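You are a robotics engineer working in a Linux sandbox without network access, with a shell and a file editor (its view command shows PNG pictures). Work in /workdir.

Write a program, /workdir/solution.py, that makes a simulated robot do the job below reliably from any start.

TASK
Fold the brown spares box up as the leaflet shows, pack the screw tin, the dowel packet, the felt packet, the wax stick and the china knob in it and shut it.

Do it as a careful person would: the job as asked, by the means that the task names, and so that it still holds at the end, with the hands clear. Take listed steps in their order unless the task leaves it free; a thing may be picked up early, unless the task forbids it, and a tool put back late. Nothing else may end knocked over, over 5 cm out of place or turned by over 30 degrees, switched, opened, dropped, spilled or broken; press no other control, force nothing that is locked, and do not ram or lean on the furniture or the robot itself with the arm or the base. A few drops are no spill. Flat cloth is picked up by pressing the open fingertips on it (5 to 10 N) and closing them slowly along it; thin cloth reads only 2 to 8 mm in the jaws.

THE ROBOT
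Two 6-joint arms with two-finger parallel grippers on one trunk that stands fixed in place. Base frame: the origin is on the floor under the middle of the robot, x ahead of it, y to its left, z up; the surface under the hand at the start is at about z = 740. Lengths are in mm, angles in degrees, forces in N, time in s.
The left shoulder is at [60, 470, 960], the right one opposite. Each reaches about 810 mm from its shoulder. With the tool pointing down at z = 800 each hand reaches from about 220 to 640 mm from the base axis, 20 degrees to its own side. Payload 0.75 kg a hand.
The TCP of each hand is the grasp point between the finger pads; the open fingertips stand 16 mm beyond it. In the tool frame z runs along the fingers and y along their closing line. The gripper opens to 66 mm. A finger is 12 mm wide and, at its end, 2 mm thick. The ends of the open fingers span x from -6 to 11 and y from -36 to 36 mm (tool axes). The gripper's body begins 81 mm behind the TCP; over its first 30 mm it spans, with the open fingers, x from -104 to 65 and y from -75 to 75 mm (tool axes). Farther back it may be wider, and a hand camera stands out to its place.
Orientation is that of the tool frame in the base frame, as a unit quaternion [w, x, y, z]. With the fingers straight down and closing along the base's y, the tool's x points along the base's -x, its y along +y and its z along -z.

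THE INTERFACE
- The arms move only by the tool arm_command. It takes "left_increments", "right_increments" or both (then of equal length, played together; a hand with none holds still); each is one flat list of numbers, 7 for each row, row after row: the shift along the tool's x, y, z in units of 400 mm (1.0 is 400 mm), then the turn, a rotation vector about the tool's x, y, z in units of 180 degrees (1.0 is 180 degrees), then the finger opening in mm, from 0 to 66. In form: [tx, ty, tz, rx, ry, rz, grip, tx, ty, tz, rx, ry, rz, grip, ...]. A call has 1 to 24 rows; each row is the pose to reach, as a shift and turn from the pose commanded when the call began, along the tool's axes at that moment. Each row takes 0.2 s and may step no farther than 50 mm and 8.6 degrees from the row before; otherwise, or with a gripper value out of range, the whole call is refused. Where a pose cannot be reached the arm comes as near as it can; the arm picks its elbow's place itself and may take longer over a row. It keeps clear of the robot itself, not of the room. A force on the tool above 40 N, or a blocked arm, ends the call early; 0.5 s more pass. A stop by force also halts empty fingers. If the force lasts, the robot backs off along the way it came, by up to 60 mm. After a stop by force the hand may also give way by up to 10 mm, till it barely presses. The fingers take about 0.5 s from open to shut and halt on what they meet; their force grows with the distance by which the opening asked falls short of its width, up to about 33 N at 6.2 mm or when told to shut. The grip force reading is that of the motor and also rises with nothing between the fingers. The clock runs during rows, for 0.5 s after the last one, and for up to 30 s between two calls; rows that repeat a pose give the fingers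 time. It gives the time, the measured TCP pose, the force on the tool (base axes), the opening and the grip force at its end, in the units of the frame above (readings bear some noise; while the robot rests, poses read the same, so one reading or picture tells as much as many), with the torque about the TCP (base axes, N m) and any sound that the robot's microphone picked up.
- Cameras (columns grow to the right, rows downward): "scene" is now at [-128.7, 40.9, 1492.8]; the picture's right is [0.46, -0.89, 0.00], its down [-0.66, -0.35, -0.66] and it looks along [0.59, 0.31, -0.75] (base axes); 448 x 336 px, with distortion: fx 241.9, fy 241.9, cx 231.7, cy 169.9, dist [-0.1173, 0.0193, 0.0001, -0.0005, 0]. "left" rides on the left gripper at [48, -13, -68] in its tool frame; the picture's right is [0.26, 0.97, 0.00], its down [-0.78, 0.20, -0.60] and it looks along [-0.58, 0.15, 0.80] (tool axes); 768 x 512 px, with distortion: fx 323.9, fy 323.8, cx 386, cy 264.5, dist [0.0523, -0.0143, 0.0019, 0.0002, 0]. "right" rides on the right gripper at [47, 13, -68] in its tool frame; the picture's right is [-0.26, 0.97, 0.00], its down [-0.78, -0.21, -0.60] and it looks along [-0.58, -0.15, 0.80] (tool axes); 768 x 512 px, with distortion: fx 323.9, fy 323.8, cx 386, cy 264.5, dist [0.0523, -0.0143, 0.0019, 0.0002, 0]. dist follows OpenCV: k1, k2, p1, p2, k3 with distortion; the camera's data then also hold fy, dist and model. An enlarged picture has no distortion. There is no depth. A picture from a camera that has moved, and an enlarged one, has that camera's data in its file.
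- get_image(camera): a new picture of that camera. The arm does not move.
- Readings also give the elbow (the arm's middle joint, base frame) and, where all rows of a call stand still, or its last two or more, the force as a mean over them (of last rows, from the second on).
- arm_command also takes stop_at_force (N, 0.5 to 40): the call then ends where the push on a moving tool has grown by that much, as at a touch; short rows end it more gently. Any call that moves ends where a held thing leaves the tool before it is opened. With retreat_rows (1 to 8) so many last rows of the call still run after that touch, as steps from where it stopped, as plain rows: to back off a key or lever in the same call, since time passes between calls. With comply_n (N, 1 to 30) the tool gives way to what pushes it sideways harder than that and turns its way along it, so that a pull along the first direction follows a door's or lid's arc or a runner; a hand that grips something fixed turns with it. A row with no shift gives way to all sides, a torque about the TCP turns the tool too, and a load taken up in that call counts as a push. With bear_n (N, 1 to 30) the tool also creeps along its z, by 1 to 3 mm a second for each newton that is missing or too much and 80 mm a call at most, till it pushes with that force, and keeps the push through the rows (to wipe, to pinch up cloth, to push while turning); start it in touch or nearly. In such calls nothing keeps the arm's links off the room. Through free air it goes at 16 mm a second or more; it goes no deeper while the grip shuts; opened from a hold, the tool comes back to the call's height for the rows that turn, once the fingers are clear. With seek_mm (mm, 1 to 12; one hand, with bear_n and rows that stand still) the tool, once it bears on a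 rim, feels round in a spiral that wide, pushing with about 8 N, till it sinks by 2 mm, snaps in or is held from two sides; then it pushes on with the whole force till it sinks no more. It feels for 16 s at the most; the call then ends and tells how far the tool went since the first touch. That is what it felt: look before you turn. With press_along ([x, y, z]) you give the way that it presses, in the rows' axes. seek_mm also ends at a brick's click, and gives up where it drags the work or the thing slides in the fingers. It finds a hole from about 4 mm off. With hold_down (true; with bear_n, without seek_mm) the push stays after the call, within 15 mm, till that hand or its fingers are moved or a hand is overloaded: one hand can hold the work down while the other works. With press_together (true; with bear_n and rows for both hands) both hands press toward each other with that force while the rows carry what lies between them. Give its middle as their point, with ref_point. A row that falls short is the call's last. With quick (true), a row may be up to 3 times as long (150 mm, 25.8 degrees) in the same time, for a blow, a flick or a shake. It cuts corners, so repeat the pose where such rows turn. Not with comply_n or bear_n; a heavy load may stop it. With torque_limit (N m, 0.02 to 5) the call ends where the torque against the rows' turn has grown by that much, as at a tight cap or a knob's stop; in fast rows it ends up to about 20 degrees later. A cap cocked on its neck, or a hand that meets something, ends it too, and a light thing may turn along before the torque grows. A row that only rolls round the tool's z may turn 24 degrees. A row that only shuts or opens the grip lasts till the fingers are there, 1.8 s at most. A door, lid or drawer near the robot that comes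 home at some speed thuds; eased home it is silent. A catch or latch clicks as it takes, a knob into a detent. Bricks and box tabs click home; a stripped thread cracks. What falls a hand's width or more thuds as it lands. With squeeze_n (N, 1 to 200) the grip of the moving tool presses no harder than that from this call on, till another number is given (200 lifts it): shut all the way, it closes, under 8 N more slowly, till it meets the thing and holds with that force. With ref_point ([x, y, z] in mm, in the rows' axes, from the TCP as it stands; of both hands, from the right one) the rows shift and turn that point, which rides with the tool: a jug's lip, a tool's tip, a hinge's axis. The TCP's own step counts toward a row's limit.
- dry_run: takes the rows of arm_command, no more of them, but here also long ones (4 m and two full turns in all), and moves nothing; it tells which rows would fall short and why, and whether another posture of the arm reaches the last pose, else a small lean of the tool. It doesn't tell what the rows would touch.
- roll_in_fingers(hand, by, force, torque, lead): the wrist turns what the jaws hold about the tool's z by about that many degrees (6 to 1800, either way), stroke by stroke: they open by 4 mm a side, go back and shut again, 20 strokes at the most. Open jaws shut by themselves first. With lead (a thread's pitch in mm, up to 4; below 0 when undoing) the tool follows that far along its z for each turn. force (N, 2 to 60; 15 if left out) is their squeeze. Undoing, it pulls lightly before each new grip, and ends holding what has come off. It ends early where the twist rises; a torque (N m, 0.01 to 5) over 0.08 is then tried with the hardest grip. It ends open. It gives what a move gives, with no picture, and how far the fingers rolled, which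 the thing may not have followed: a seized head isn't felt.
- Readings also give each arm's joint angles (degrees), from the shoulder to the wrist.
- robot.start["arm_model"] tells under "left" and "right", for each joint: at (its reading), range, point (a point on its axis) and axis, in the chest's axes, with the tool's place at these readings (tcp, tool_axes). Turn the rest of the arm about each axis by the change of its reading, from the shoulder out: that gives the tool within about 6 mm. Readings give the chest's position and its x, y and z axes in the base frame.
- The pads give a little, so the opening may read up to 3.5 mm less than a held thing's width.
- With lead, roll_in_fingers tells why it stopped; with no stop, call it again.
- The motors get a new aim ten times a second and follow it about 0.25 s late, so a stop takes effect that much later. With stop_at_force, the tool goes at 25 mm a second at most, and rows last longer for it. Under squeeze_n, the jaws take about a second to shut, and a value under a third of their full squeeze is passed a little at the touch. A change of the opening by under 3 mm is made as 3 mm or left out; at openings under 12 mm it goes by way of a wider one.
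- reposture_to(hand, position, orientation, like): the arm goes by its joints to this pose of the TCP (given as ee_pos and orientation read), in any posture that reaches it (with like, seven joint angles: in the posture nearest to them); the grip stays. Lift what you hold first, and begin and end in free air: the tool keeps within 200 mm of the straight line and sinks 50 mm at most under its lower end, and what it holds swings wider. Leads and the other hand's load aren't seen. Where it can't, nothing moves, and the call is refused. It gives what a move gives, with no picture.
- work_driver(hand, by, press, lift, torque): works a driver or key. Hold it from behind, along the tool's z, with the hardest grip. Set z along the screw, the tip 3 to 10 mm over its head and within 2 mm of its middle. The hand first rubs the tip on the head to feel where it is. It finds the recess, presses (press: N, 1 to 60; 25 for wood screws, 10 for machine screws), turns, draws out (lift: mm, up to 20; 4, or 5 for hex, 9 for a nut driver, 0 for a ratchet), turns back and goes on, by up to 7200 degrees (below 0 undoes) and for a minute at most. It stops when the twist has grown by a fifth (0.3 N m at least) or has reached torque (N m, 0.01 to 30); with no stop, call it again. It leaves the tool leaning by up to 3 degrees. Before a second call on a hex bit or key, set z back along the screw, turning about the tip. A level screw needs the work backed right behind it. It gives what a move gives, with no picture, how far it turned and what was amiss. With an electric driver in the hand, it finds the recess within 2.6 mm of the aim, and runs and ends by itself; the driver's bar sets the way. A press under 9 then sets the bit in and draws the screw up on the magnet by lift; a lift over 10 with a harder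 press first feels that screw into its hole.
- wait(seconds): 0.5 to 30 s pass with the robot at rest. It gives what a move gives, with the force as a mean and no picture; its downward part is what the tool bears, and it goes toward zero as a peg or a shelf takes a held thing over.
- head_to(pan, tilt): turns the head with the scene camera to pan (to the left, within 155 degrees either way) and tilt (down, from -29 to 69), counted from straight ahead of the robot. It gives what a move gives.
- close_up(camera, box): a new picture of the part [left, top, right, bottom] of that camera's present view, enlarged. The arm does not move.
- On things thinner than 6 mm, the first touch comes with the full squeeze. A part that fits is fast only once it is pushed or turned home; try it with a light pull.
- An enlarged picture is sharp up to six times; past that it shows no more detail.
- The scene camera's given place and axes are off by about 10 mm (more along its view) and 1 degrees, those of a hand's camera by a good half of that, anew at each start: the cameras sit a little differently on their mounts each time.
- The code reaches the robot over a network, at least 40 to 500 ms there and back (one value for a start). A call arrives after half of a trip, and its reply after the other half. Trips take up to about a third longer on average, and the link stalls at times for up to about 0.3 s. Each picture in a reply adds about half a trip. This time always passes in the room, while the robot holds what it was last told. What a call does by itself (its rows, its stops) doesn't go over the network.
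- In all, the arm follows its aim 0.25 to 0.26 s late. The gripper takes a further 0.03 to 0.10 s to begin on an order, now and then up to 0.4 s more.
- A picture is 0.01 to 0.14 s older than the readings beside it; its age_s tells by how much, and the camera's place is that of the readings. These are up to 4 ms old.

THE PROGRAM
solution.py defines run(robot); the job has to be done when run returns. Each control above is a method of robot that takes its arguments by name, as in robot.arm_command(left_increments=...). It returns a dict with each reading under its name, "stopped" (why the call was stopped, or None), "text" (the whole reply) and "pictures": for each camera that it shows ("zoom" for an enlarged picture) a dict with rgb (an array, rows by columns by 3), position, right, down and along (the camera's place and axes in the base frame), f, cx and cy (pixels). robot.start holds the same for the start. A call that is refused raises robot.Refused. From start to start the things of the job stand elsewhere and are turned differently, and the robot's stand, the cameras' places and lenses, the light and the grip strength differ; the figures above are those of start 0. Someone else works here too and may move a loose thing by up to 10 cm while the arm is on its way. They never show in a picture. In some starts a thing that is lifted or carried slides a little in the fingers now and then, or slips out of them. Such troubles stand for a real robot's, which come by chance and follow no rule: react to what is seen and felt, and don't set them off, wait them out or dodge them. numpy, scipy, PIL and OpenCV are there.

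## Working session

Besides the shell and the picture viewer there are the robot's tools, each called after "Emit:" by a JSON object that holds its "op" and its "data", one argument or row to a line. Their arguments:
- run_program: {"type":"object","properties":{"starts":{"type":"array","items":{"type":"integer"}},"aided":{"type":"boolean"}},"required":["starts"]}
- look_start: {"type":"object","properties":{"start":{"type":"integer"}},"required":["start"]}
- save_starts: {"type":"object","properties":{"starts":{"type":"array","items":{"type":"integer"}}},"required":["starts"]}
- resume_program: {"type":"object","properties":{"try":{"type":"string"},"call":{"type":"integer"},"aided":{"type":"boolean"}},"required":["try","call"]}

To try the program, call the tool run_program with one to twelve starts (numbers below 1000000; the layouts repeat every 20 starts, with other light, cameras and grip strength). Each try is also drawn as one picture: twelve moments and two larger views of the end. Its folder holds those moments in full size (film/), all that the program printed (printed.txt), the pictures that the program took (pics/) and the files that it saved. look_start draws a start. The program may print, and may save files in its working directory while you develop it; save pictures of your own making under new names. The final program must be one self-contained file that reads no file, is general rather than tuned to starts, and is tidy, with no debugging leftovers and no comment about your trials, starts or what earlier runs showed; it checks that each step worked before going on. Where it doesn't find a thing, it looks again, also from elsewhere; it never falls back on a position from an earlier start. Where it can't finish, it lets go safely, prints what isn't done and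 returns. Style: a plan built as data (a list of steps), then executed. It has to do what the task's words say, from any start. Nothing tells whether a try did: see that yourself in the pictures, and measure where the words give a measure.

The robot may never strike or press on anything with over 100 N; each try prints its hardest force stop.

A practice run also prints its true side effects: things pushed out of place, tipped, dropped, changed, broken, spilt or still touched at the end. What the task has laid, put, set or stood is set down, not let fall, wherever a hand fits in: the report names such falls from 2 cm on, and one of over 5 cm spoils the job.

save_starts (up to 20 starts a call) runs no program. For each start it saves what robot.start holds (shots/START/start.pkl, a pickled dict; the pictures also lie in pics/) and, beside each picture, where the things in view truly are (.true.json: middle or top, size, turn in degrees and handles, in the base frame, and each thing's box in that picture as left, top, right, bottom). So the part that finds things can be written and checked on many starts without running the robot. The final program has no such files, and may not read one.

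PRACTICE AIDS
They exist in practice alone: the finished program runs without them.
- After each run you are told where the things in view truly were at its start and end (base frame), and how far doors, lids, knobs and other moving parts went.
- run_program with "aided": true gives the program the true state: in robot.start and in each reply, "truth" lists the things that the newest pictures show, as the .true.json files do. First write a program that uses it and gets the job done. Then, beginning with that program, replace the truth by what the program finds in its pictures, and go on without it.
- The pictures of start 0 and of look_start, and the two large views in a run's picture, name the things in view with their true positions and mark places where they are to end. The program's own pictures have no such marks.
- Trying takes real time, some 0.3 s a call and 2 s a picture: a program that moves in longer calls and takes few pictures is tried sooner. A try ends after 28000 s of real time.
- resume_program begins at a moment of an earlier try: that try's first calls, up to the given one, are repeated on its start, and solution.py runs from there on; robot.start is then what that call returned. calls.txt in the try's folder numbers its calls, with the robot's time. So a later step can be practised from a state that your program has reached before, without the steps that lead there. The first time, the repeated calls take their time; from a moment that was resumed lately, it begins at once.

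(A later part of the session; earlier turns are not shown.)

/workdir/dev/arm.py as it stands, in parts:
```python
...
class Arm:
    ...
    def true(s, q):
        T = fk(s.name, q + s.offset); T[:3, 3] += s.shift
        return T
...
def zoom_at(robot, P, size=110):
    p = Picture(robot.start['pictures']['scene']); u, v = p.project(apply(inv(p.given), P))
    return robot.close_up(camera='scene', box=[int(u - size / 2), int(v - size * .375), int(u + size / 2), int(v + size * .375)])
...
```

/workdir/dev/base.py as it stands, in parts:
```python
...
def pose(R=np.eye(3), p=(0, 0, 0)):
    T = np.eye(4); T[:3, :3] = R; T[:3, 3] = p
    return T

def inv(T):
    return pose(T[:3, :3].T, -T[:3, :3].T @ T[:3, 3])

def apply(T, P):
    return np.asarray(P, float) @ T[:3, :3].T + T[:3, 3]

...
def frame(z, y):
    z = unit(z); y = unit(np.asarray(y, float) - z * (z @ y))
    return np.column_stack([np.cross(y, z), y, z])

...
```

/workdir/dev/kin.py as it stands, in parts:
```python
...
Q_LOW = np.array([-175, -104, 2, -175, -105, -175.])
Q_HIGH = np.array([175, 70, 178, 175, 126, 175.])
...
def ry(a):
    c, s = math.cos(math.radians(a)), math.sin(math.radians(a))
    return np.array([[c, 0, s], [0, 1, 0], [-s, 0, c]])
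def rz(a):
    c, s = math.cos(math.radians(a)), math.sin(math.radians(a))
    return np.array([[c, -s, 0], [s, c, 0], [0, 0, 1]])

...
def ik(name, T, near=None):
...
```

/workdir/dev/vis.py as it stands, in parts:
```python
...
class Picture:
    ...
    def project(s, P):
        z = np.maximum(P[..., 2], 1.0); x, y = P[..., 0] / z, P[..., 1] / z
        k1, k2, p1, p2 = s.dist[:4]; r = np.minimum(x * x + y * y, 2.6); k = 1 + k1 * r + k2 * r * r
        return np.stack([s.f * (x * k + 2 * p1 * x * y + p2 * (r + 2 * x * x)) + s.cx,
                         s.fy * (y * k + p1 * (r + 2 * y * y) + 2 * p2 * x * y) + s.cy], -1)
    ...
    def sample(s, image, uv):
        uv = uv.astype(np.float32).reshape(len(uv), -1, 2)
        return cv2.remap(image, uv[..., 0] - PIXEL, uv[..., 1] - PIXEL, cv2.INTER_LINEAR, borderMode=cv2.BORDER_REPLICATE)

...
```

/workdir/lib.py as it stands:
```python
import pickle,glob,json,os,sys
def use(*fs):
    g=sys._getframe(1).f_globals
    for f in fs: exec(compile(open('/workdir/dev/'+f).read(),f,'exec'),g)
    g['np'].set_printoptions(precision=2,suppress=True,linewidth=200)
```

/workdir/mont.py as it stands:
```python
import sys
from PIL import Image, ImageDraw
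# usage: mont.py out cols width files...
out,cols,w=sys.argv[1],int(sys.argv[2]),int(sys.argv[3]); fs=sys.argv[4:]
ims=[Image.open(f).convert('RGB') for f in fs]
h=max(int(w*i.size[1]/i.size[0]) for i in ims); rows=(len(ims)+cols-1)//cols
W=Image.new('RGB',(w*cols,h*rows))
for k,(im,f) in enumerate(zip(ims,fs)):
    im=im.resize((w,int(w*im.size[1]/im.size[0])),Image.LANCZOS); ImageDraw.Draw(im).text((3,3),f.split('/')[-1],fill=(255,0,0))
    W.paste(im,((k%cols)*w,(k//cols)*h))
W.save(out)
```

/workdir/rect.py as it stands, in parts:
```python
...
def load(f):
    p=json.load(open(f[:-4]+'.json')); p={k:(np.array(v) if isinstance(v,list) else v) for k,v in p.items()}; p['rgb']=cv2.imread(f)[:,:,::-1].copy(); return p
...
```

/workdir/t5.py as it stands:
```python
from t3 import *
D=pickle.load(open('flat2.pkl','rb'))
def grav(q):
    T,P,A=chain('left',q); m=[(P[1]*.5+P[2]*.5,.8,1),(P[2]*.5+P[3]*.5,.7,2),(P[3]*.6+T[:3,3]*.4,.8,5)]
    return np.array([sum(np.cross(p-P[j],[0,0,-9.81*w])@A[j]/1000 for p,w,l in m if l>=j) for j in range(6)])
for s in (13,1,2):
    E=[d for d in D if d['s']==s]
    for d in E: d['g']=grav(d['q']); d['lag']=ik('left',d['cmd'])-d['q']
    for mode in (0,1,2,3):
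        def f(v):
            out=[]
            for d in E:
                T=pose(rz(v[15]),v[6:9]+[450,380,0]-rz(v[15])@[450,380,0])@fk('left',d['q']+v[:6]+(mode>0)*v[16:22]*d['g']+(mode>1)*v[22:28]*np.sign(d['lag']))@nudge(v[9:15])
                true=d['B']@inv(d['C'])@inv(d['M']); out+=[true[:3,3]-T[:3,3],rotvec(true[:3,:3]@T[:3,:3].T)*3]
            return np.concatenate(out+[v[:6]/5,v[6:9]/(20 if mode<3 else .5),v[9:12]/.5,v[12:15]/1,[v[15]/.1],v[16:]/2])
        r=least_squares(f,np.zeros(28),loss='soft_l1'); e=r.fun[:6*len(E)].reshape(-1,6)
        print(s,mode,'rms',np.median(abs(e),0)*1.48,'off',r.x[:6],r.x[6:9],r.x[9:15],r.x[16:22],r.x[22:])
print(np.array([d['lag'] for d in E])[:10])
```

View /workdir/v/m.png

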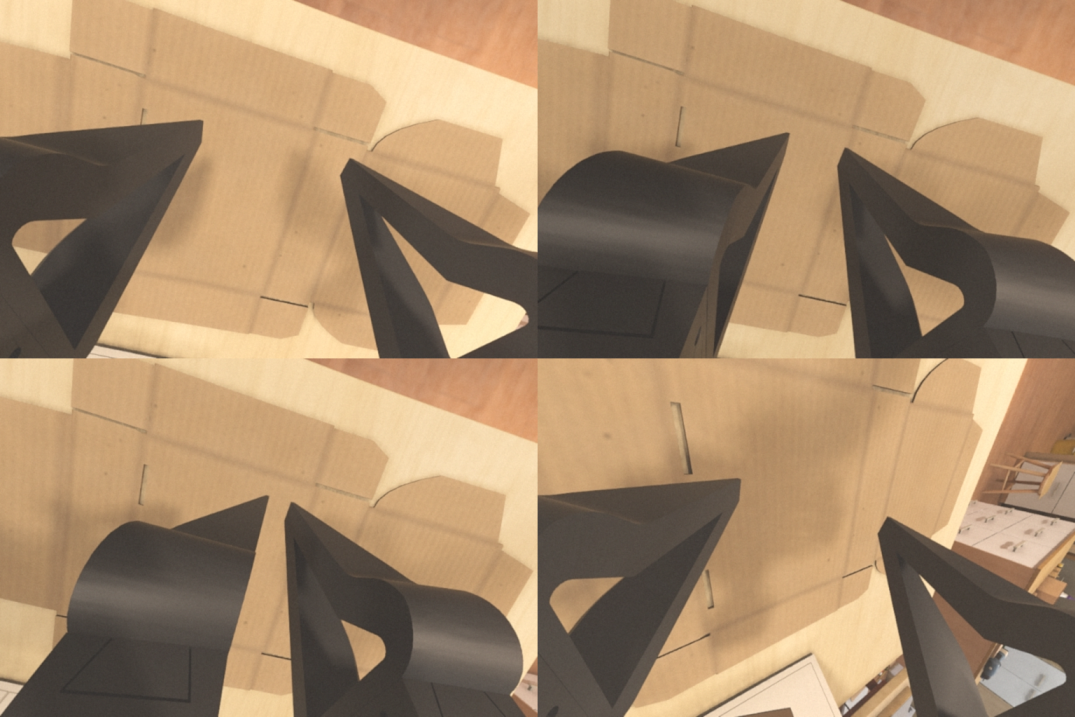

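```bash
cd /workdir; cat > t9.py <<'E'
from lib import *; use('base.py','kin.py')
DOWN=frame(-Z,Y)
def ok(n,T):
    q=ik(n,T); return q is not None and (q>Q_LOW+6).all() and (q<Q_HIGH-6).all() and q[2]<160
def need(n,p,yaws):
    for t in range(0,55,5):
        for y in yaws:
          for s in (1,-1):
            R=rz(y)@ry(s*t)@DOWN
            if ok(n,pose(R,p-R@[0,0,16])) and ok(n,pose(R,p+[0,0,60]-R@[0,0,16])): return t
    return 99
rows=[]
for s in range(20):
    T={}
    for c in ('scene','left','right'):
        for t in json.load(open(f'shots/{s}/pics/000_{c}.true.json'))['things']: T[t['name']]=t
    out=[]
    for n in ('screw tin','dowel packet','felt packet','wax stick','china knob'):
        if n not in T: out.append('   ?    '); continue
        t=T[n]; p=np.array([*t['centre'][:2],746.]); y=t['yaw']
        yaws=range(0,360,15) if n in('screw tin','china knob') else [y,y+90,y+180,y+270] if 'felt' in n else [y,y+180]
        a,b=need('left',p,yaws),need('right',p,yaws); out.append('%3d %4d %4d L%2d R%2d'%(*p[:2],y,a,b)); rows.append((a,b))
    tr=T.get('flat grey tray',{}); b=T.get('brown spares box',{})
    print(s,'|'.join(out),tr.get('centre',[0,0])[:2],tr.get('yaw'),b.get('centre',[0,0])[:2],b.get('yaw'))
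r=np.array(rows); print(np.unique(r[:,0],return_counts=True),np.unique(r.min(1),return_counts=True))
E
python3 t9.py | sed 's/\.0//g'
```

```text
0 464  103  -92 L 0 R40|371   82  -86 L 0 R20|458   19 -100 L10 R15|366  -34  -97 L 5 R 0|457  -59  -92 L25 R 0 [414, 22] -92 [469, 388] 36
1 453   96  -96 L 0 R35|359   80  -90 L 0 R15|442   12 -104 L 5 R10|347  -35 -101 L 0 R 0|437  -66  -96 L20 R 0 [399, 18] -96 [451, 396] 6
2 475  -79  132 L35 R 0|527    1  138 L25 R99|420  -14  124 L 5 R 0|450   88  127 L 0 R99|366   43  132 L 0 R 5 [454, 14] 132 [432, 387] -5
3 462  111  -85 L 0 R45|373   78  -79 L 0 R20|468   27  -93 L10 R25|384  -38  -90 L10 R 0|477  -51  -85 L25 R 5 [424, 24] -85 [455, 399] -17
4 487  -39  176 L25 R10|469   54 -178 L 0 R99|403  -32  168 L10 R 0|353   62  171 L 0 R99|325  -28  176 L 0 R 0 [408, 12] 176 [479, 398] -7
5 387  -89   71 L20 R 0|482  -96   77 L99 R 0|417  -10   63 L 5 R 0|521   14   66 L99 R30|441   65   71 L 0 R25 [458, -26] 71 [466, 350] 19
6 525  -54  179 L40 R15|502   39 -175 L15 R99|440  -50  171 L30 R 0|386   41  174 L 0 R15|362  -51  179 L 5 R 0 [443, -6] 179 [484, 311] 5
7 457   99  -93 L 0 R35|363   80  -87 L 0 R15|450   15 -101 L 5 R15|357  -36  -98 L 5 R 0|447  -63  -93 L25 R 0 [0, 0] None [423, 401] 30
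8 463  124 -100 L 0 R50|368  116  -94 L 0 R25|446   41 -108 L 0 R20|348    2 -105 L 0 R 0|434  -36 -100 L15 R 0 [403, 51] -100 [398, 423] -24
9 378  -69  113 L15 R 0|453  -11  119 L10 R25|347   10  105 L 0 R 0|408   96  108 L 0 R99|314   81  113 L 0 R10 [388, 25] 113 [380, 404] 23
10 403  -66   92 L15 R 0|495  -38   98 L35 R15|403   19   84 L 0 R 5|491   78   87 L 0 R99|398   97   92 L 0 R25 [447, 18] 92 [448, 405] -8
11 489  -63  160 L35 R 5|497   32  166 L15 R99|410  -33  152 L10 R 0|388   71  155 L 0 R99|336   -8  160 L 0 R 0 [427, 8] 160 [449, 404] 11
12 551  -50 -173 L50 R20|515   38 -167 L30 R99|467  -59  179 L40 R 0|400   23 -178 L 0 R10|389  -71 -173 L15 R 0 [463, -15] -173 [468, 365] 10
13 513  -65  176 L40 R10|495   29 -178 L15 R99|429  -57  168 L30 R 0|379   37  171 L 0 R15|351  -53  176 L 5 R 0 [434, -13] 176 [463, 362] 0
14 460   99  -87 L 0 R35|369   69  -81 L 0 R15|462   14  -95 L10 R20|375  -47  -92 L10 R 0|468  -64  -87 L30 R 0 [418, 13] -87 [429, 404] -11
15 521   59  -96 L10 R40|427   44  -90 L 0 R20|511  -25 -104 L35 R20|416  -72 -101 L30 R 0|505 -103  -96 L99 R 0 [467, -19] -96 [437, 340] 16
16 406   44  -19 L 0 R10|400  -51  -13 L15 R 0|486   15  -27 L15 R20|510  -88  -24 L99 R 5|560   -8  -19 L35 R30 [470, -26] -19 [448, 349] -3
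17 534   16 -158 L25 R30|476   92 -152 L 0 R99|455  -14 -166 L15 R10|369   48 -163 L 0 R10|383  -46 -158 L10 R 0 [0, 0] None [413, 380] -29
18 372  -31   68 L 5 R 0|466  -43   74 L99 R 5|406   47   60 L 0 R10|510   65   63 L99 R40|433  120   68 L 0 R40 [446, 29] 68 [489, 378] 15
19 477  126  -90 L 0 R99|385  101  -84 L 0 R30|475   41  -98 L 5 R30|385  -15  -95 L 0 R 0|477  -37  -90 L25 R 5 [431, 43] -90 [458, 397] -9
(array([ 0,  5, 10, 15, 20, 25, 30, 35, 40, 50, 99]), array([41, 10, 10, 10,  2,  7,  5,  5,  3,  1,  6])) (array([ 0,  5, 10, 15, 20, 25, 30, 40]), array([70,  8,  8,  6,  2,  2,  3,  1]))
```

```bash
cd /workdir; time python3 t5.py | head -12 | cut -c1-330; python3 mont.py v/m.png 5 300 $(for s in $(seq 0 19); do echo shots/$s/pics/000_left.png; done)
```

```text
13 0 rms [0.67 0.63 0.43 0.49 0.4  0.26] off [-0.75 -0.27  0.51  3.12  0.61 -0.29] [4.   3.88 0.62] [-0.02 -0.08  0.   -0.31  0.03 -0.26] [0. 0. 0. 0. 0. 0.] [0. 0. 0. 0. 0. 0.]
13 1 rms [0.65 0.6  0.5  0.46 0.34 0.26] off [-0.73 -0.27  0.76  3.12  0.65 -0.28] [4.05 3.98 0.11] [-0.01 -0.08  0.   -0.33  0.   -0.44] [-0.   -0.   -0.09 -0.08 -0.1   0.  ] [0. 0. 0. 0. 0. 0.]
13 2 rms [0.49 0.57 0.49 0.45 0.43 0.26] off [-0.72 -0.16  1.02  3.13  0.67 -0.27] [ 4.24  4.1  -0.32] [-0.01 -0.08  0.   -0.33  0.01 -0.69] [ 0.   -0.03 -0.16 -0.04  0.05  0.  ] [-0.    0.02 -0.05  0.01 -0.   -0.01]
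13 3 rms [0.5  0.54 0.61 0.39 0.53 0.26] off [-1.31  0.25  0.46  3.13  0.79 -0.44] [1.45 0.28 0.1 ] [-0.01 -0.09  0.   -0.37  0.07 -0.22] [-0.   -0.06 -0.13 -0.29 -0.06 -0.  ] [-0.03 -0.04 -0.04  0.03 -0.01 -0.03]
1 0 rms [0.37 0.47 0.55 0.56 0.4  0.16] off [ 0.96  0.21 -0.28 -2.96 -1.34 -1.2 ] [-6.45 -1.75 -0.05] [-0.01 -0.06  0.01 -0.07  0.2  -0.72] [0. 0. 0. 0. 0. 0.] [0. 0. 0. 0. 0. 0.]
1 1 rms [0.36 0.41 0.46 0.39 0.28 0.11] off [ 0.95  0.37 -0.48 -2.95 -1.41 -1.21] [-6.25 -1.83  1.  ] [-0.01 -0.08  0.01 -0.07  0.22 -0.16] [-0.   -0.03  0.09  0.81  0.13  0.  ] [0. 0. 0. 0. 0. 0.]
1 2 rms [0.36 0.38 0.48 0.38 0.25 0.11] off [ 0.96  0.36 -0.52 -2.94 -1.42 -1.2 ] [-6.37 -1.82  1.06] [-0.   -0.1   0.01 -0.1   0.17 -0.26] [ 0.   -0.03  0.1   0.68  0.2  -0.  ] [-0.03 -0.06  0.01 -0.03  0.03 -0.02]
1 3 rms [0.33 0.5  0.41 0.47 0.3  0.12] off [ 1.18 -0.13 -0.15 -2.93 -1.47 -1.16] [-4.23 -0.23  0.  ] [-0.01 -0.1   0.01 -0.04  0.07 -0.85] [-0.    0.01  0.1   0.94  0.25 -0.  ] [-0.01  0.02  0.01 -0.04  0.04 -0.02]
2 0 rms [0.24 0.54 0.33 0.37 0.42 0.25] off [ 1.1   0.14 -0.09 -4.1   1.21  1.44] [ 3.93 -4.22  0.86] [ 0.01 -0.18 -0.01  0.07  0.06  0.16] [0. 0. 0. 0. 0. 0.] [0. 0. 0. 0. 0. 0.]
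2 1 rms [0.26 0.61 0.3  0.36 0.26 0.27] off [ 1.13 -0.03  0.01 -4.12  1.16  1.49] [ 4.55 -4.17  0.81] [ 0.01 -0.17 -0.01  0.08  0.04  0.09] [ 0.    0.01  0.02  0.51 -0.38  0.  ] [0. 0. 0. 0. 0. 0.]
2 2 rms [0.25 0.54 0.31 0.34 0.29 0.29] off [ 1.13 -0.    0.05 -4.13  1.14  1.5 ] [ 4.47 -4.15  0.9 ] [ 0.02 -0.16 -0.01  0.11  0.01  0.04] [ 0.    0.01  0.    0.76 -0.37  0.  ] [-0.01 -0.02  0.    0.04  0.01  0.01]
2 3 rms [0.23 0.64 0.23 0.39 0.45 0.39] off [ 1.48  0.52 -0.43 -4.1   1.31  1.54] [ 2.92 -1.15  0.11] [ 0.02 -0.17 -0.01  0.12  0.05 -0.54] [ 0.   -0.03 -0.01  0.15 -0.28  0.  ] [-0.04 -0.03  0.01  0.02  0.    0.02]
real	0m10.:00s
user	0m11.026s
sys	0m0.083s
```

View /workdir/v/m.png

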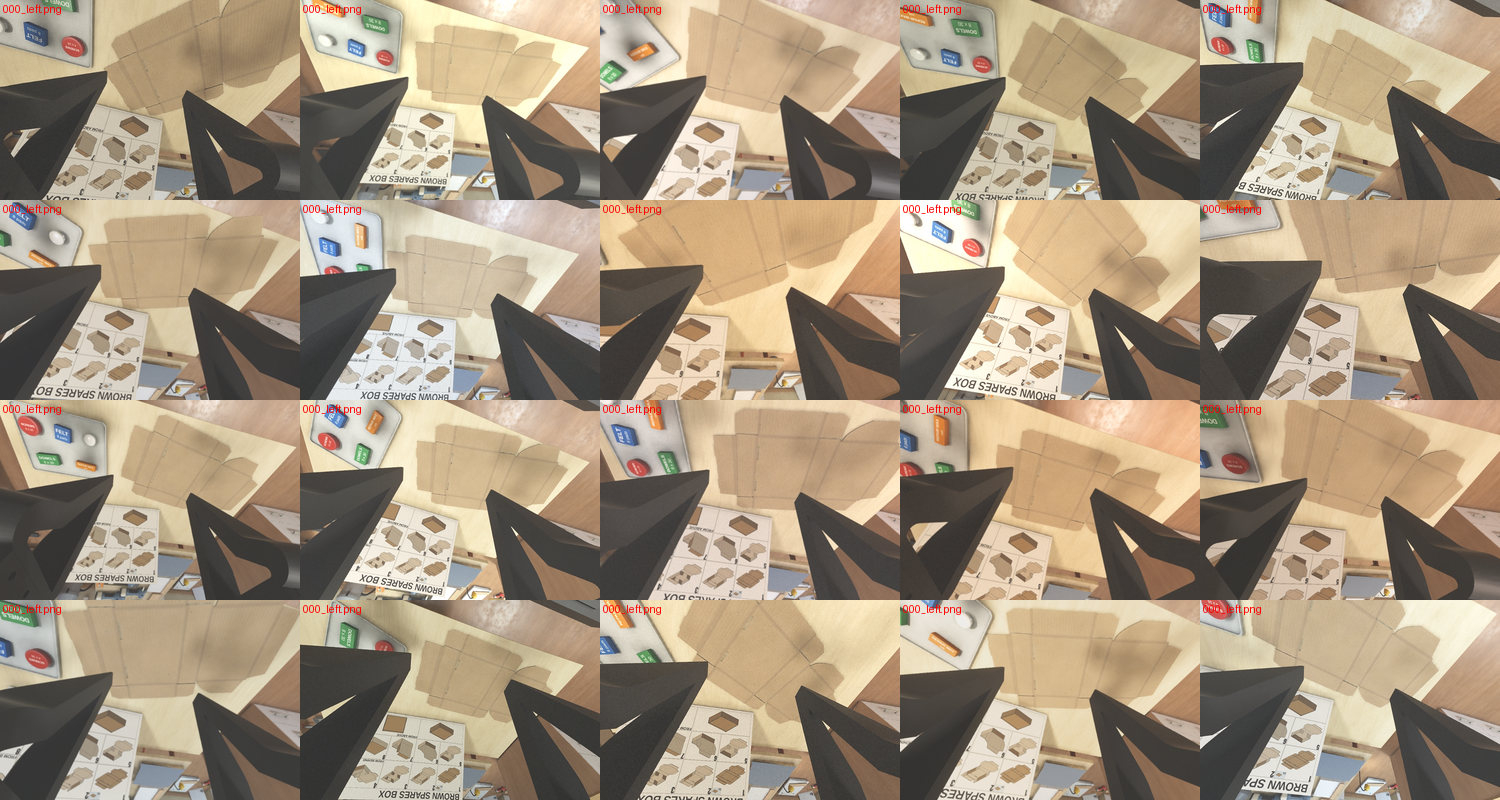

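```bash
cd /workdir; tail -12 runs/071_start1/solution.py | cut -c1-400; cat runs/071_start1/printed.txt | cut -c1-200; echo; tail -6 runs/070_start1/solution.py | cut -c1-300; cat runs/070_start1/printed.txt | cut -c1-200; echo; tail -14 runs/058_start1/solution.py | cut -c1-300;  cat runs/058_start1/printed.txt | cut -c1-150 | head -60
```

```text
    B=pose(rz(-13),(486,529,741.5)); c=crease(L,'front wall',B)
    def go(points, tag, push=0, **kw):
        for again in range(3):
            try: L.path(points, mm=5, deg=3, hold=0, push=-Z * push, **kw); break
            except Stopped as e:
                print(L.r['stopped'][:40]); points = points[-1:]
                if 'held' not in str(e): raise
        print(c.read(L, -1).round(), end=' '); show(L, tag)
    go([(c.tool(0,34,(2,12),1),34),(c.tool(0,34,(2,4),1),34)],'low',squeeze_n=200)
    go([(c.tool(0,26,(2,4),1),24),(c.tool(0,20,(2,4),1),0)]+[(c.tool(0,18,(2,4),1),0)]*3,'shut')
    for t in (2,5,10): L.wait(t); show(L,'held')
    go([(L.aim, 40)], 'open'); L.path([pose(L.aim[:3, :3], L.aim[:3, 3] + 90 * Z)]); state(L)
[-27.   5.] low e [ 1 -4  1] w33 g2 F [ 0 -1  2] B 486 526 -13  ls=90 rs=90 lfe=90 rfe=90 lbe=84 fw=89 wt=97 iw=57 
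[-17.   4.] shut e [ 2 -3  0] w26 g21 F [ 3  1 -3] B 485 522 -13  wt=95 iw=66 
held e [ 1 -3  1] w26 g20 F [ 2  0 -3] B 485 522 -13  wt=93 iw=68 
held e [ 1 -4  1] w20 g17 F [ 2  0 -1] B 485 524 -13 t1 wt=80 iw=87 
held e [ 1 -4  3] w8 g18 F [ 0  1 -1] B 487 529 -13  fw=90 wt=73 iw=107 
[-23.   6.] open e [ 2 -5  2] w40 g0 F [3 0 0] B 487 528 -13  wt=85 iw=94 ['heard: click, click']
  = ls=90 rs=90 lfe=90 rfe=90 lbe=84 rbe=79 fw=90 wt=85 iw=94 | 

    L,B=setup(robot,1); L.lost=True; ANG['front wall']=62
    B,A=state(L); c=crease(L,'front wall',B); attempt(L,lambda:squeeze(L,c,A['front wall'],132,wait=1))
    for n in ('left side','right side'):
        B,A=state(L); c=crease(L,n,B); attempt(L,lambda:squeeze(L,c,A[n],95,wait=1))
    B,A=state(L); c=crease(L,'front wall',B); attempt(L,lambda:roll(L,c,A['front wall'],A['wall top']+A['inner wall']))
    state(L)
  = ls=72 rs=70 lfe=89 lbe=84 rbe=80 fw=62 wt=72 | STOP row 3 : the held thing left the tool; the commanded p e [0 0 0] w34 g0 F [-2 -1 10] B 482 504 -13  ls=61 rs=60 lfe=138 lbe=84 rbe=79 fw=104 wt=5
  = lfe=90 rfe=89 rbe=79 | sq95 e [-3  0  0] w59 g9 F [-11   1  20] B 490 520 -13  ls=92 rs=70 lfe=90 rfe=89 fw=62 wt=72 
  = ls=89 | sq95 e [-1 -1  1] w58 g9 F [10 -1 18] B 486 520 -13  ls=89 rs=92 fw=61 
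  = rs=87 fw=61 | [-37.  67.] tip e [2 0 3] w62 g0 F [-1 -2  1] B 487 525 -13  rs=87 fw=72 wt=94 
[-47.  58.] tip e [ 2 -1  1] w62 g0 F [-2 -1  2] B 486 526 -13  rs=89 lfe=91 fw=80 wt=96 iw=3 
[-43.  51.] a10 e [-3 -2  2] w52 g5 F [-5 -2 15] B 484 529 -14  ls=90 rs=91 lfe=92 fw=81 wt=92 iw=13 
[-43.  48.] a20 e [-2  0  6] w52 g7 F [-8  0 19] B 484 529 -14  rs=92 lfe=93 fw=82 wt=89 iw=20 
[-41.  46.] a35 e [ 2  1 12] w49 g11 F [-8  1 24] B 488 529 -13  ls=89 lfe=90 fw=83 wt=81 iw=33 
[-33.  23.] a50 e [-2  1 -2] w36 g0 F [0 1 3] B 486 527 -14  ls=90 rs=90 fw=88 wt=95 iw=46 
[-23.  21.] a65 e [0 2 1] w26 g2 F [0 0 5] B 486 529 -13  fw=89 wt=97 iw=58 
[-19.  20.] a78 e [1 4 3] w22 g11 F [ 0  4 11] B 487 529 -13  iw=63 
[-19.  20.] a90 e [2 8 4] w21 g21 F [-2  6 17] B 487 529 -13  iw=64 
[-19.  20.] shut e [2 8 5] w21 g21 F [-1  6 18] B 487 529 -13  wt=96 
held e [2 8 4] w21 g21 F [-1  6 17] B 487 529 -13  iw=65 
[-31.  16.] open e [1 1 1] w40 g0 F [1 1 2] B 485 520 -13  wt=97 iw=52 
  = rs=89 lfe=88 fw=64 wt=80 iw=31 | 

    travel(L, T(-3, 80), 50); L.path([T(-3, 64)], mm=5)
    for s, z, f in ((-3.5, 60, 10), (-5, 58, 20), (-6, 56.5, 28)):
        L.path([T(s, z)], mm=1, push=-Z * f); show(L, 'p')
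    L.wait(3); show(L, 'held'); L.path([T(-5, 80)]); show(L, 'up')

def pinch(L, c, z=14):
    T = lambda w, z: (c.tool(0, w, (-3.4 - w / 2, z), -1), w)
    travel(L, T(66, 75)[0]); L.path([T(66, z)], mm=8); L.path([T(30, z), T(14, z)], mm=3); show(L, 'c')
    L.path([T(0, z)], hold=4, squeeze_n=200); show(L, 'pinch'); L.path([T(66, z)]); L.path([T(66, 80)])
def run(robot):
    L,B=setup(robot,1); L.lost=True
    raise_flap(L,'wall top',top=150,goal=82,tries=5)
    raise_flap(L,'front wall',top=115,goal=60,tries=4)
    state(L)
  = ls=76 rs=79 lbe=85 rbe=80 | lifted e [-2 -3 -1] w58 g2 F [-2 -5 14] B 464 426 -9  ls=76 rs=79 lfe=82 rfe=80 lbe=85 rbe=80 wt=33 iw=14 
  = lfe=82 rfe=80 wt=13 | sq60 e [ 0 -1  1] w60 g6 F [-1 -4 21] B 465 432 -9  wt=47 
  = wt=23 | sq74 e [ 0 -2  1] w56 g3 F [-1 -4 20] B 466 434 -9  wt=63 iw=12 
  = wt=33 | sq122 e [-2 -2  0] w17 g0 F [-2 -5 21] B 466 440 -9  wt=114 iw=9 
  = wt=64 | sq150 e [-1  0  0] w19 g0 F [-2 -3 22] B 467 445 -9  ls=77 lfe=92 rfe=92 wt=150 iw=7 
  = ls=77 lfe=83 wt=88 | STOP row 2 : the held thing left the tool; the commanded p e [0 0 0] w56 g0 F [0 1 6] B 468 453 -10  lfe=82 rfe=80 fw=32 wt=9
  = lfe=82 fw=19 wt=89 | sq72 e [-1 -1  1] w55 g3 F [ 0 -5 21] B 469 457 -10  lfe=94 rfe=90 fw=72 wt=82 
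  = lfe=83 fw=38 wt=83 | STOP row 3 : the held thing left the tool; the commanded p e [0 0 0] w30 g1 F [-2  0  5] B 470 471 -10  ls=68 rs=68 lfe=150 r
  = ls=72 rs=70 lfe=87 rfe=86 lbe=84 fw=55 wt=72 | sq114 e [-2 -5  0] w29 g0 F [-1 -6 22] B 477 492 -12  ls=56 rs=56 lfe=140 rfe=139 fw=109 wt=54 iw=-
  = lfe=89 rfe=89 fw=62 | 
```

```bash
cd /workdir; cat > t9.py <<'E'
from lib import *; use('base.py','kin.py')
names=set()
for s in range(20):
    T={}
    for c in ('scene','left','right'):
        for t in json.load(open(f'shots/{s}/pics/000_{c}.true.json'))['things']: T[t['name']]=t
    names|=set(T)
    l=T.get('box leaflet'); b=T['brown spares box']; tr=T.get('flat grey tray')
    if not l: print(s,'no leaflet'); continue
    F=inv(pose(rz(l['yaw']+90),(*l['centre'][:2],0)))
    print(s,l['centre'],l['yaw'],l['size'],'box in leaflet frame',apply(F,b['centre'])[:2].round(),b['yaw']-l['yaw']-90,'tray',tr and apply(F,tr['centre'])[:2].round())
print(names)
E
python3 t9.py | sed 's/\.0//g'; cat tab.py | head -20
```

```text
0 no leaflet
1 no leaflet
2 no leaflet
3 no leaflet
4 no leaflet
5 no leaflet
6 no leaflet
7 no leaflet
8 no leaflet
9 no leaflet
10 no leaflet
11 no leaflet
12 no leaflet
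13 no leaflet
14 no leaflet
15 no leaflet
16 no leaflet
17 no leaflet
18 no leaflet
19 no leaflet
{'brown spares box left back ear', 'felt packet', 'wax stick', 'brown spares box right side', 'brown spares box inside', 'brown spares box front wall', 'brown spares box lid', 'brown spares box right front ear', 'brown spares box wall top', 'brown spares box back wall', 'brown spares box right back ear', 'brown spares box left side', 'brown spares box', 'brown spares box left front ear', 'flat grey tray', 'dowel packet', 'screw tin', 'china knob', 'brown spares box left lid wing', 'brown spares box inner wall'}
import json,pickle
for i in range(20):
    T={}
    for c in ('scene','left','right'):
        for t in json.load(open(f'shots/{i}/pics/000_{c}.true.json'))['things']: T[t['name']]=t
    d=pickle.load(open(f'shots/{i}/start.pkl','rb'))
    b=T['brown spares box']; tr=T.get('flat grey tray',{'centre':0,'yaw':0})
    print(i,'box',b['centre'],b['size'],b['yaw'],'tray',tr['centre'],tr['yaw'],'L',d['left_ee_pos'],'R',d['right_ee_pos'],d['head pan, tilt'],d['chest position'])
    print('    ',[(n.split()[0],T[n]['centre'],T[n]['size'],T[n]['yaw']) for n in ('screw tin','dowel packet','felt packet','wax stick','china knob') if n in T])
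names=set()
for i in range(20):
    for c in ('scene','left','right'):
        for t in json.load(open(f'shots/{i}/pics/000_{c}.true.json'))['things']: names.add(t['name'])
print(sorted(names))
```

```bash
cd /workdir; cat > t10.py <<'E'
from lib import *; use('base.py','kin.py','vis.py','box.py')
ims=[]
for s in range(20):
    d=pickle.load(open(f'shots/{s}/start.pkl','rb')); p=Picture(d['pictures']['scene'])
    xs,ys=np.meshgrid(np.arange(950,100,-3.5),np.arange(850,-250,-3.5),indexing='ij'); P=np.dstack([xs,ys,0*xs+740])
    im=p.sample(p.rgb,p.project(apply(inv(p.given),P))).copy()
    f=lambda x,y:(int((850-y)/3.5),int((950-x)/3.5))
    for x in (250,650): cv2.line(im,f(x,850),f(x,-250),(0,0,255),1)
    for y in (750,200): cv2.line(im,f(950,y),f(100,y),(0,0,255),1)
    cv2.putText(im,str(s),(2,14),0,.5,(255,0,0),2); ims.append(im)
cv2.imwrite('v/m.png',np.vstack([np.hstack(ims[k:k+5]) for k in range(0,20,5)])[:,:,::-1])
E
python3 t10.py
```

```text
(no output)
```

View /workdir/v/m.png

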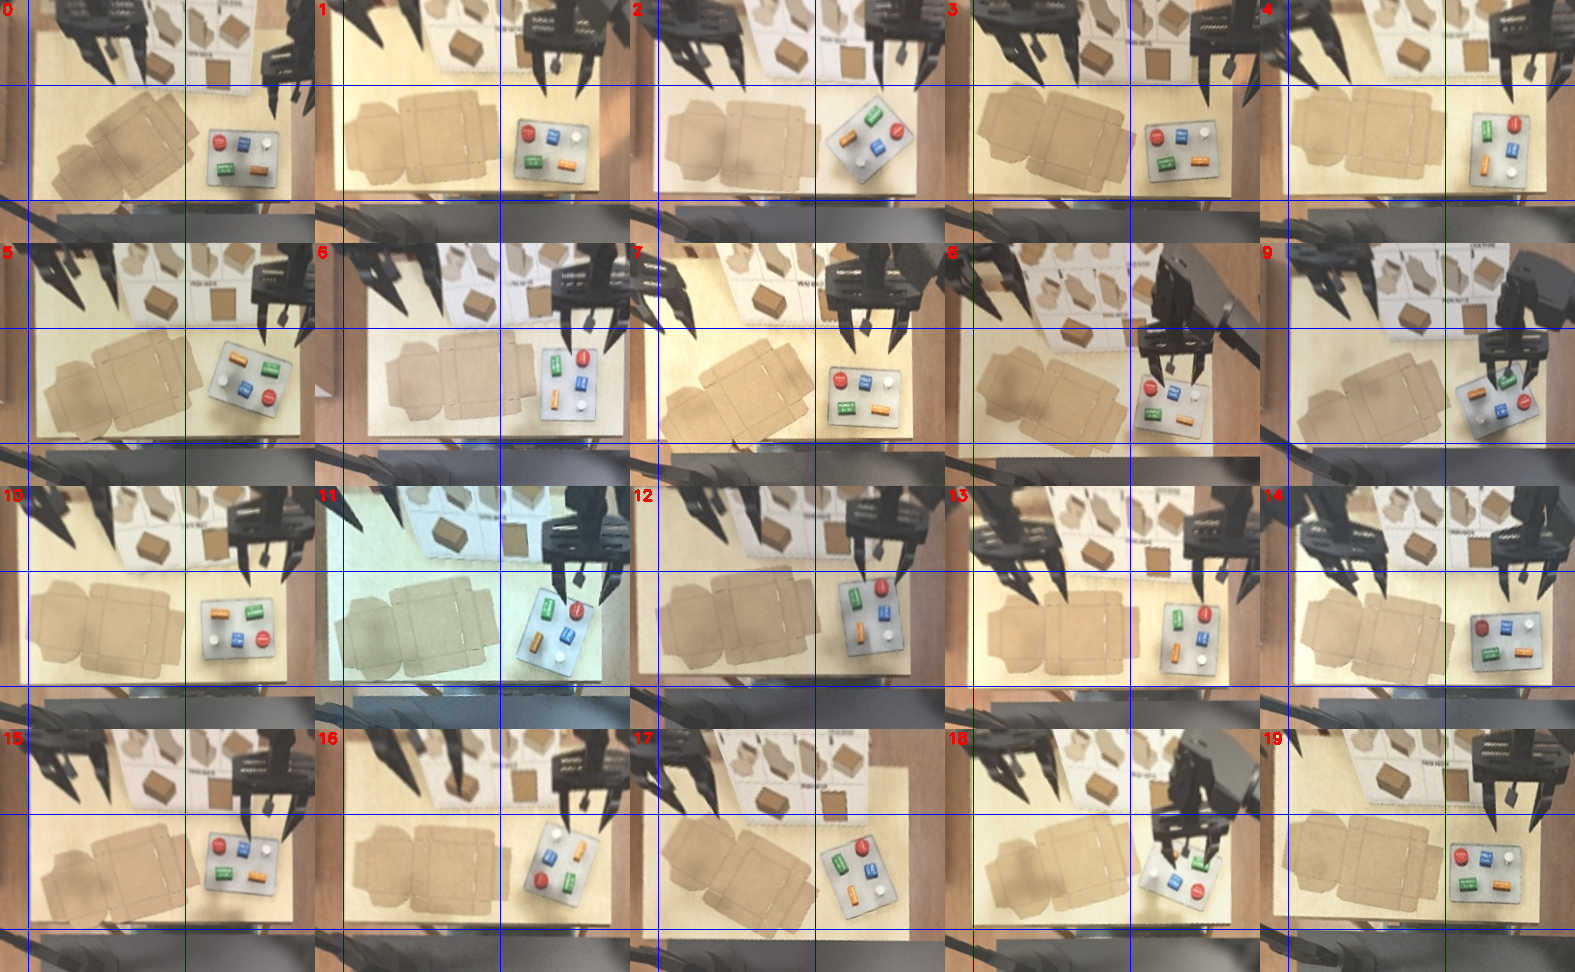

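```bash
cd /workdir; grep -rh "held thing" runs/*/printed.txt | cut -c1-260 | awk '{print length($0) ": " $0}' | sort -rn | head -3; grep -rhE "stopped|STOP" runs/*/printed.txt | cut -c1-110 | sed 's/[0-9]\+/N/g' | cut -c1-100| sort | uniq -c | sort -rn | head -12; python3 -c "
import pickle
d=pickle.load(open('shots/3/start.pkl','rb')); print(d.keys()); print({k:v for k,v in d['pictures']['left'].items() if k!='rgb'})"
```

```text
205: b60 50 err [0. 0. 0.] w 0.0 gf 1.9 F [ 0.6 -0.6 -0.7] box [447.0, 396.0, 742.0] 6.0 0 {'ls': 21.5} ['stopped in row 2 (left hand): the held thing left the tool; the commanded pose is now the measured one']
202:   = ls=72 rs=70 lfe=89 lbe=84 rbe=80 fw=62 wt=72 | STOP row 3 : the held thing left the tool; the commanded p e [0 0 0] w34 g0 F [-2 -1 10] B 482 504 -13  ls=61 rs=60 lfe=138 lbe=84 rbe=79 fw=104 wt=58 
177:   = lfe=83 fw=38 wt=83 | STOP row 3 : the held thing left the tool; the commanded p e [0 0 0] w30 g1 F [-2  0  5] B 470 471 -10  ls=68 rs=68 lfe=150 rfe=150 lbe=84 fw=105 wt=68 
     11   =  | STOP out of reach [ -N.N  N.N N.N   N.N  N.  N.N] e [-N  N  N] wN gN F [-N  N N] B N N N   
      5 STOPPED stopped in row N (left hand): the force on the tool passed its limit at N N (the readings ar
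      3 stopped in row N (left hand): the force 
      3 STOP  e [ N -N  N] wN gN F [ N -N N] B N N N   
      2 STOPPED stopped in row N (left hand): the held thing left the tool; the commanded pose is now the me
      2 STOP row N : the force on the tool passed its limit at N  e [N N N] wN gN F [N N N] B N N N  ls=N rs
      1 stopped in row N (left hand): the held t
      1 sqN wN e [N N N] wN gN F [-N  N N] B N N N  ls=N lfe=-N lbe=-N ['stopped in row N (left hand): the
      1 pinch err [N. N. N.] w N.N gf N.N F [-N.N  N.N  N.N] box [N.N, N.N, N.N] N.N N {'lbe': N.N, 'lfe': N
      1 left hand would fall short: row N (row N: the arm is stretched; short by N.N mm and N.N degrees; no 
      1 dict_keys(['stopped', 'text', 'time_s', 'left_ee_pos', 'left_orientation', 'left_ft_force', 'left_ft
      1 clasp e [N N N] wN gN F [-N  N -N] B N N N tN ls=N ['stopped in row N (left hand): the held thing le
dict_keys(['stopped', 'text', 'time_s', 'left_ee_pos', 'left_orientation', 'left_ft_force', 'left_ft_torque', 'left_grip_width', 'left_finger_force', 'left_joint angles', 'left_elbow', 'right_ee_pos', 'right_orientation', 'right_ft_force', 'right_ft_torque', 'right_grip_width', 'right_finger_force', 'right_joint angles', 'right_elbow', 'chest position', 'chest axes', 'head pan, tilt', 'pictures', 'arm_model'])
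{'position': array([ 271.6,  258.4, 1146. ]), 'right': array([-0.252 ,  0.9677,  0.0095]), 'down': array([0.7816, 0.1978, 0.5916]), 'along': array([ 0.5706,  0.1565, -0.8062]), 'f': 323.9, 'cx': 386.0, 'cy': 264.5, 'fy': 323.8, 'dist': array([ 0.0523, -0.0143,  0.0019,  0.0002,  0.    ]), 'model': 'radial', 'age_s': 0.024}
```

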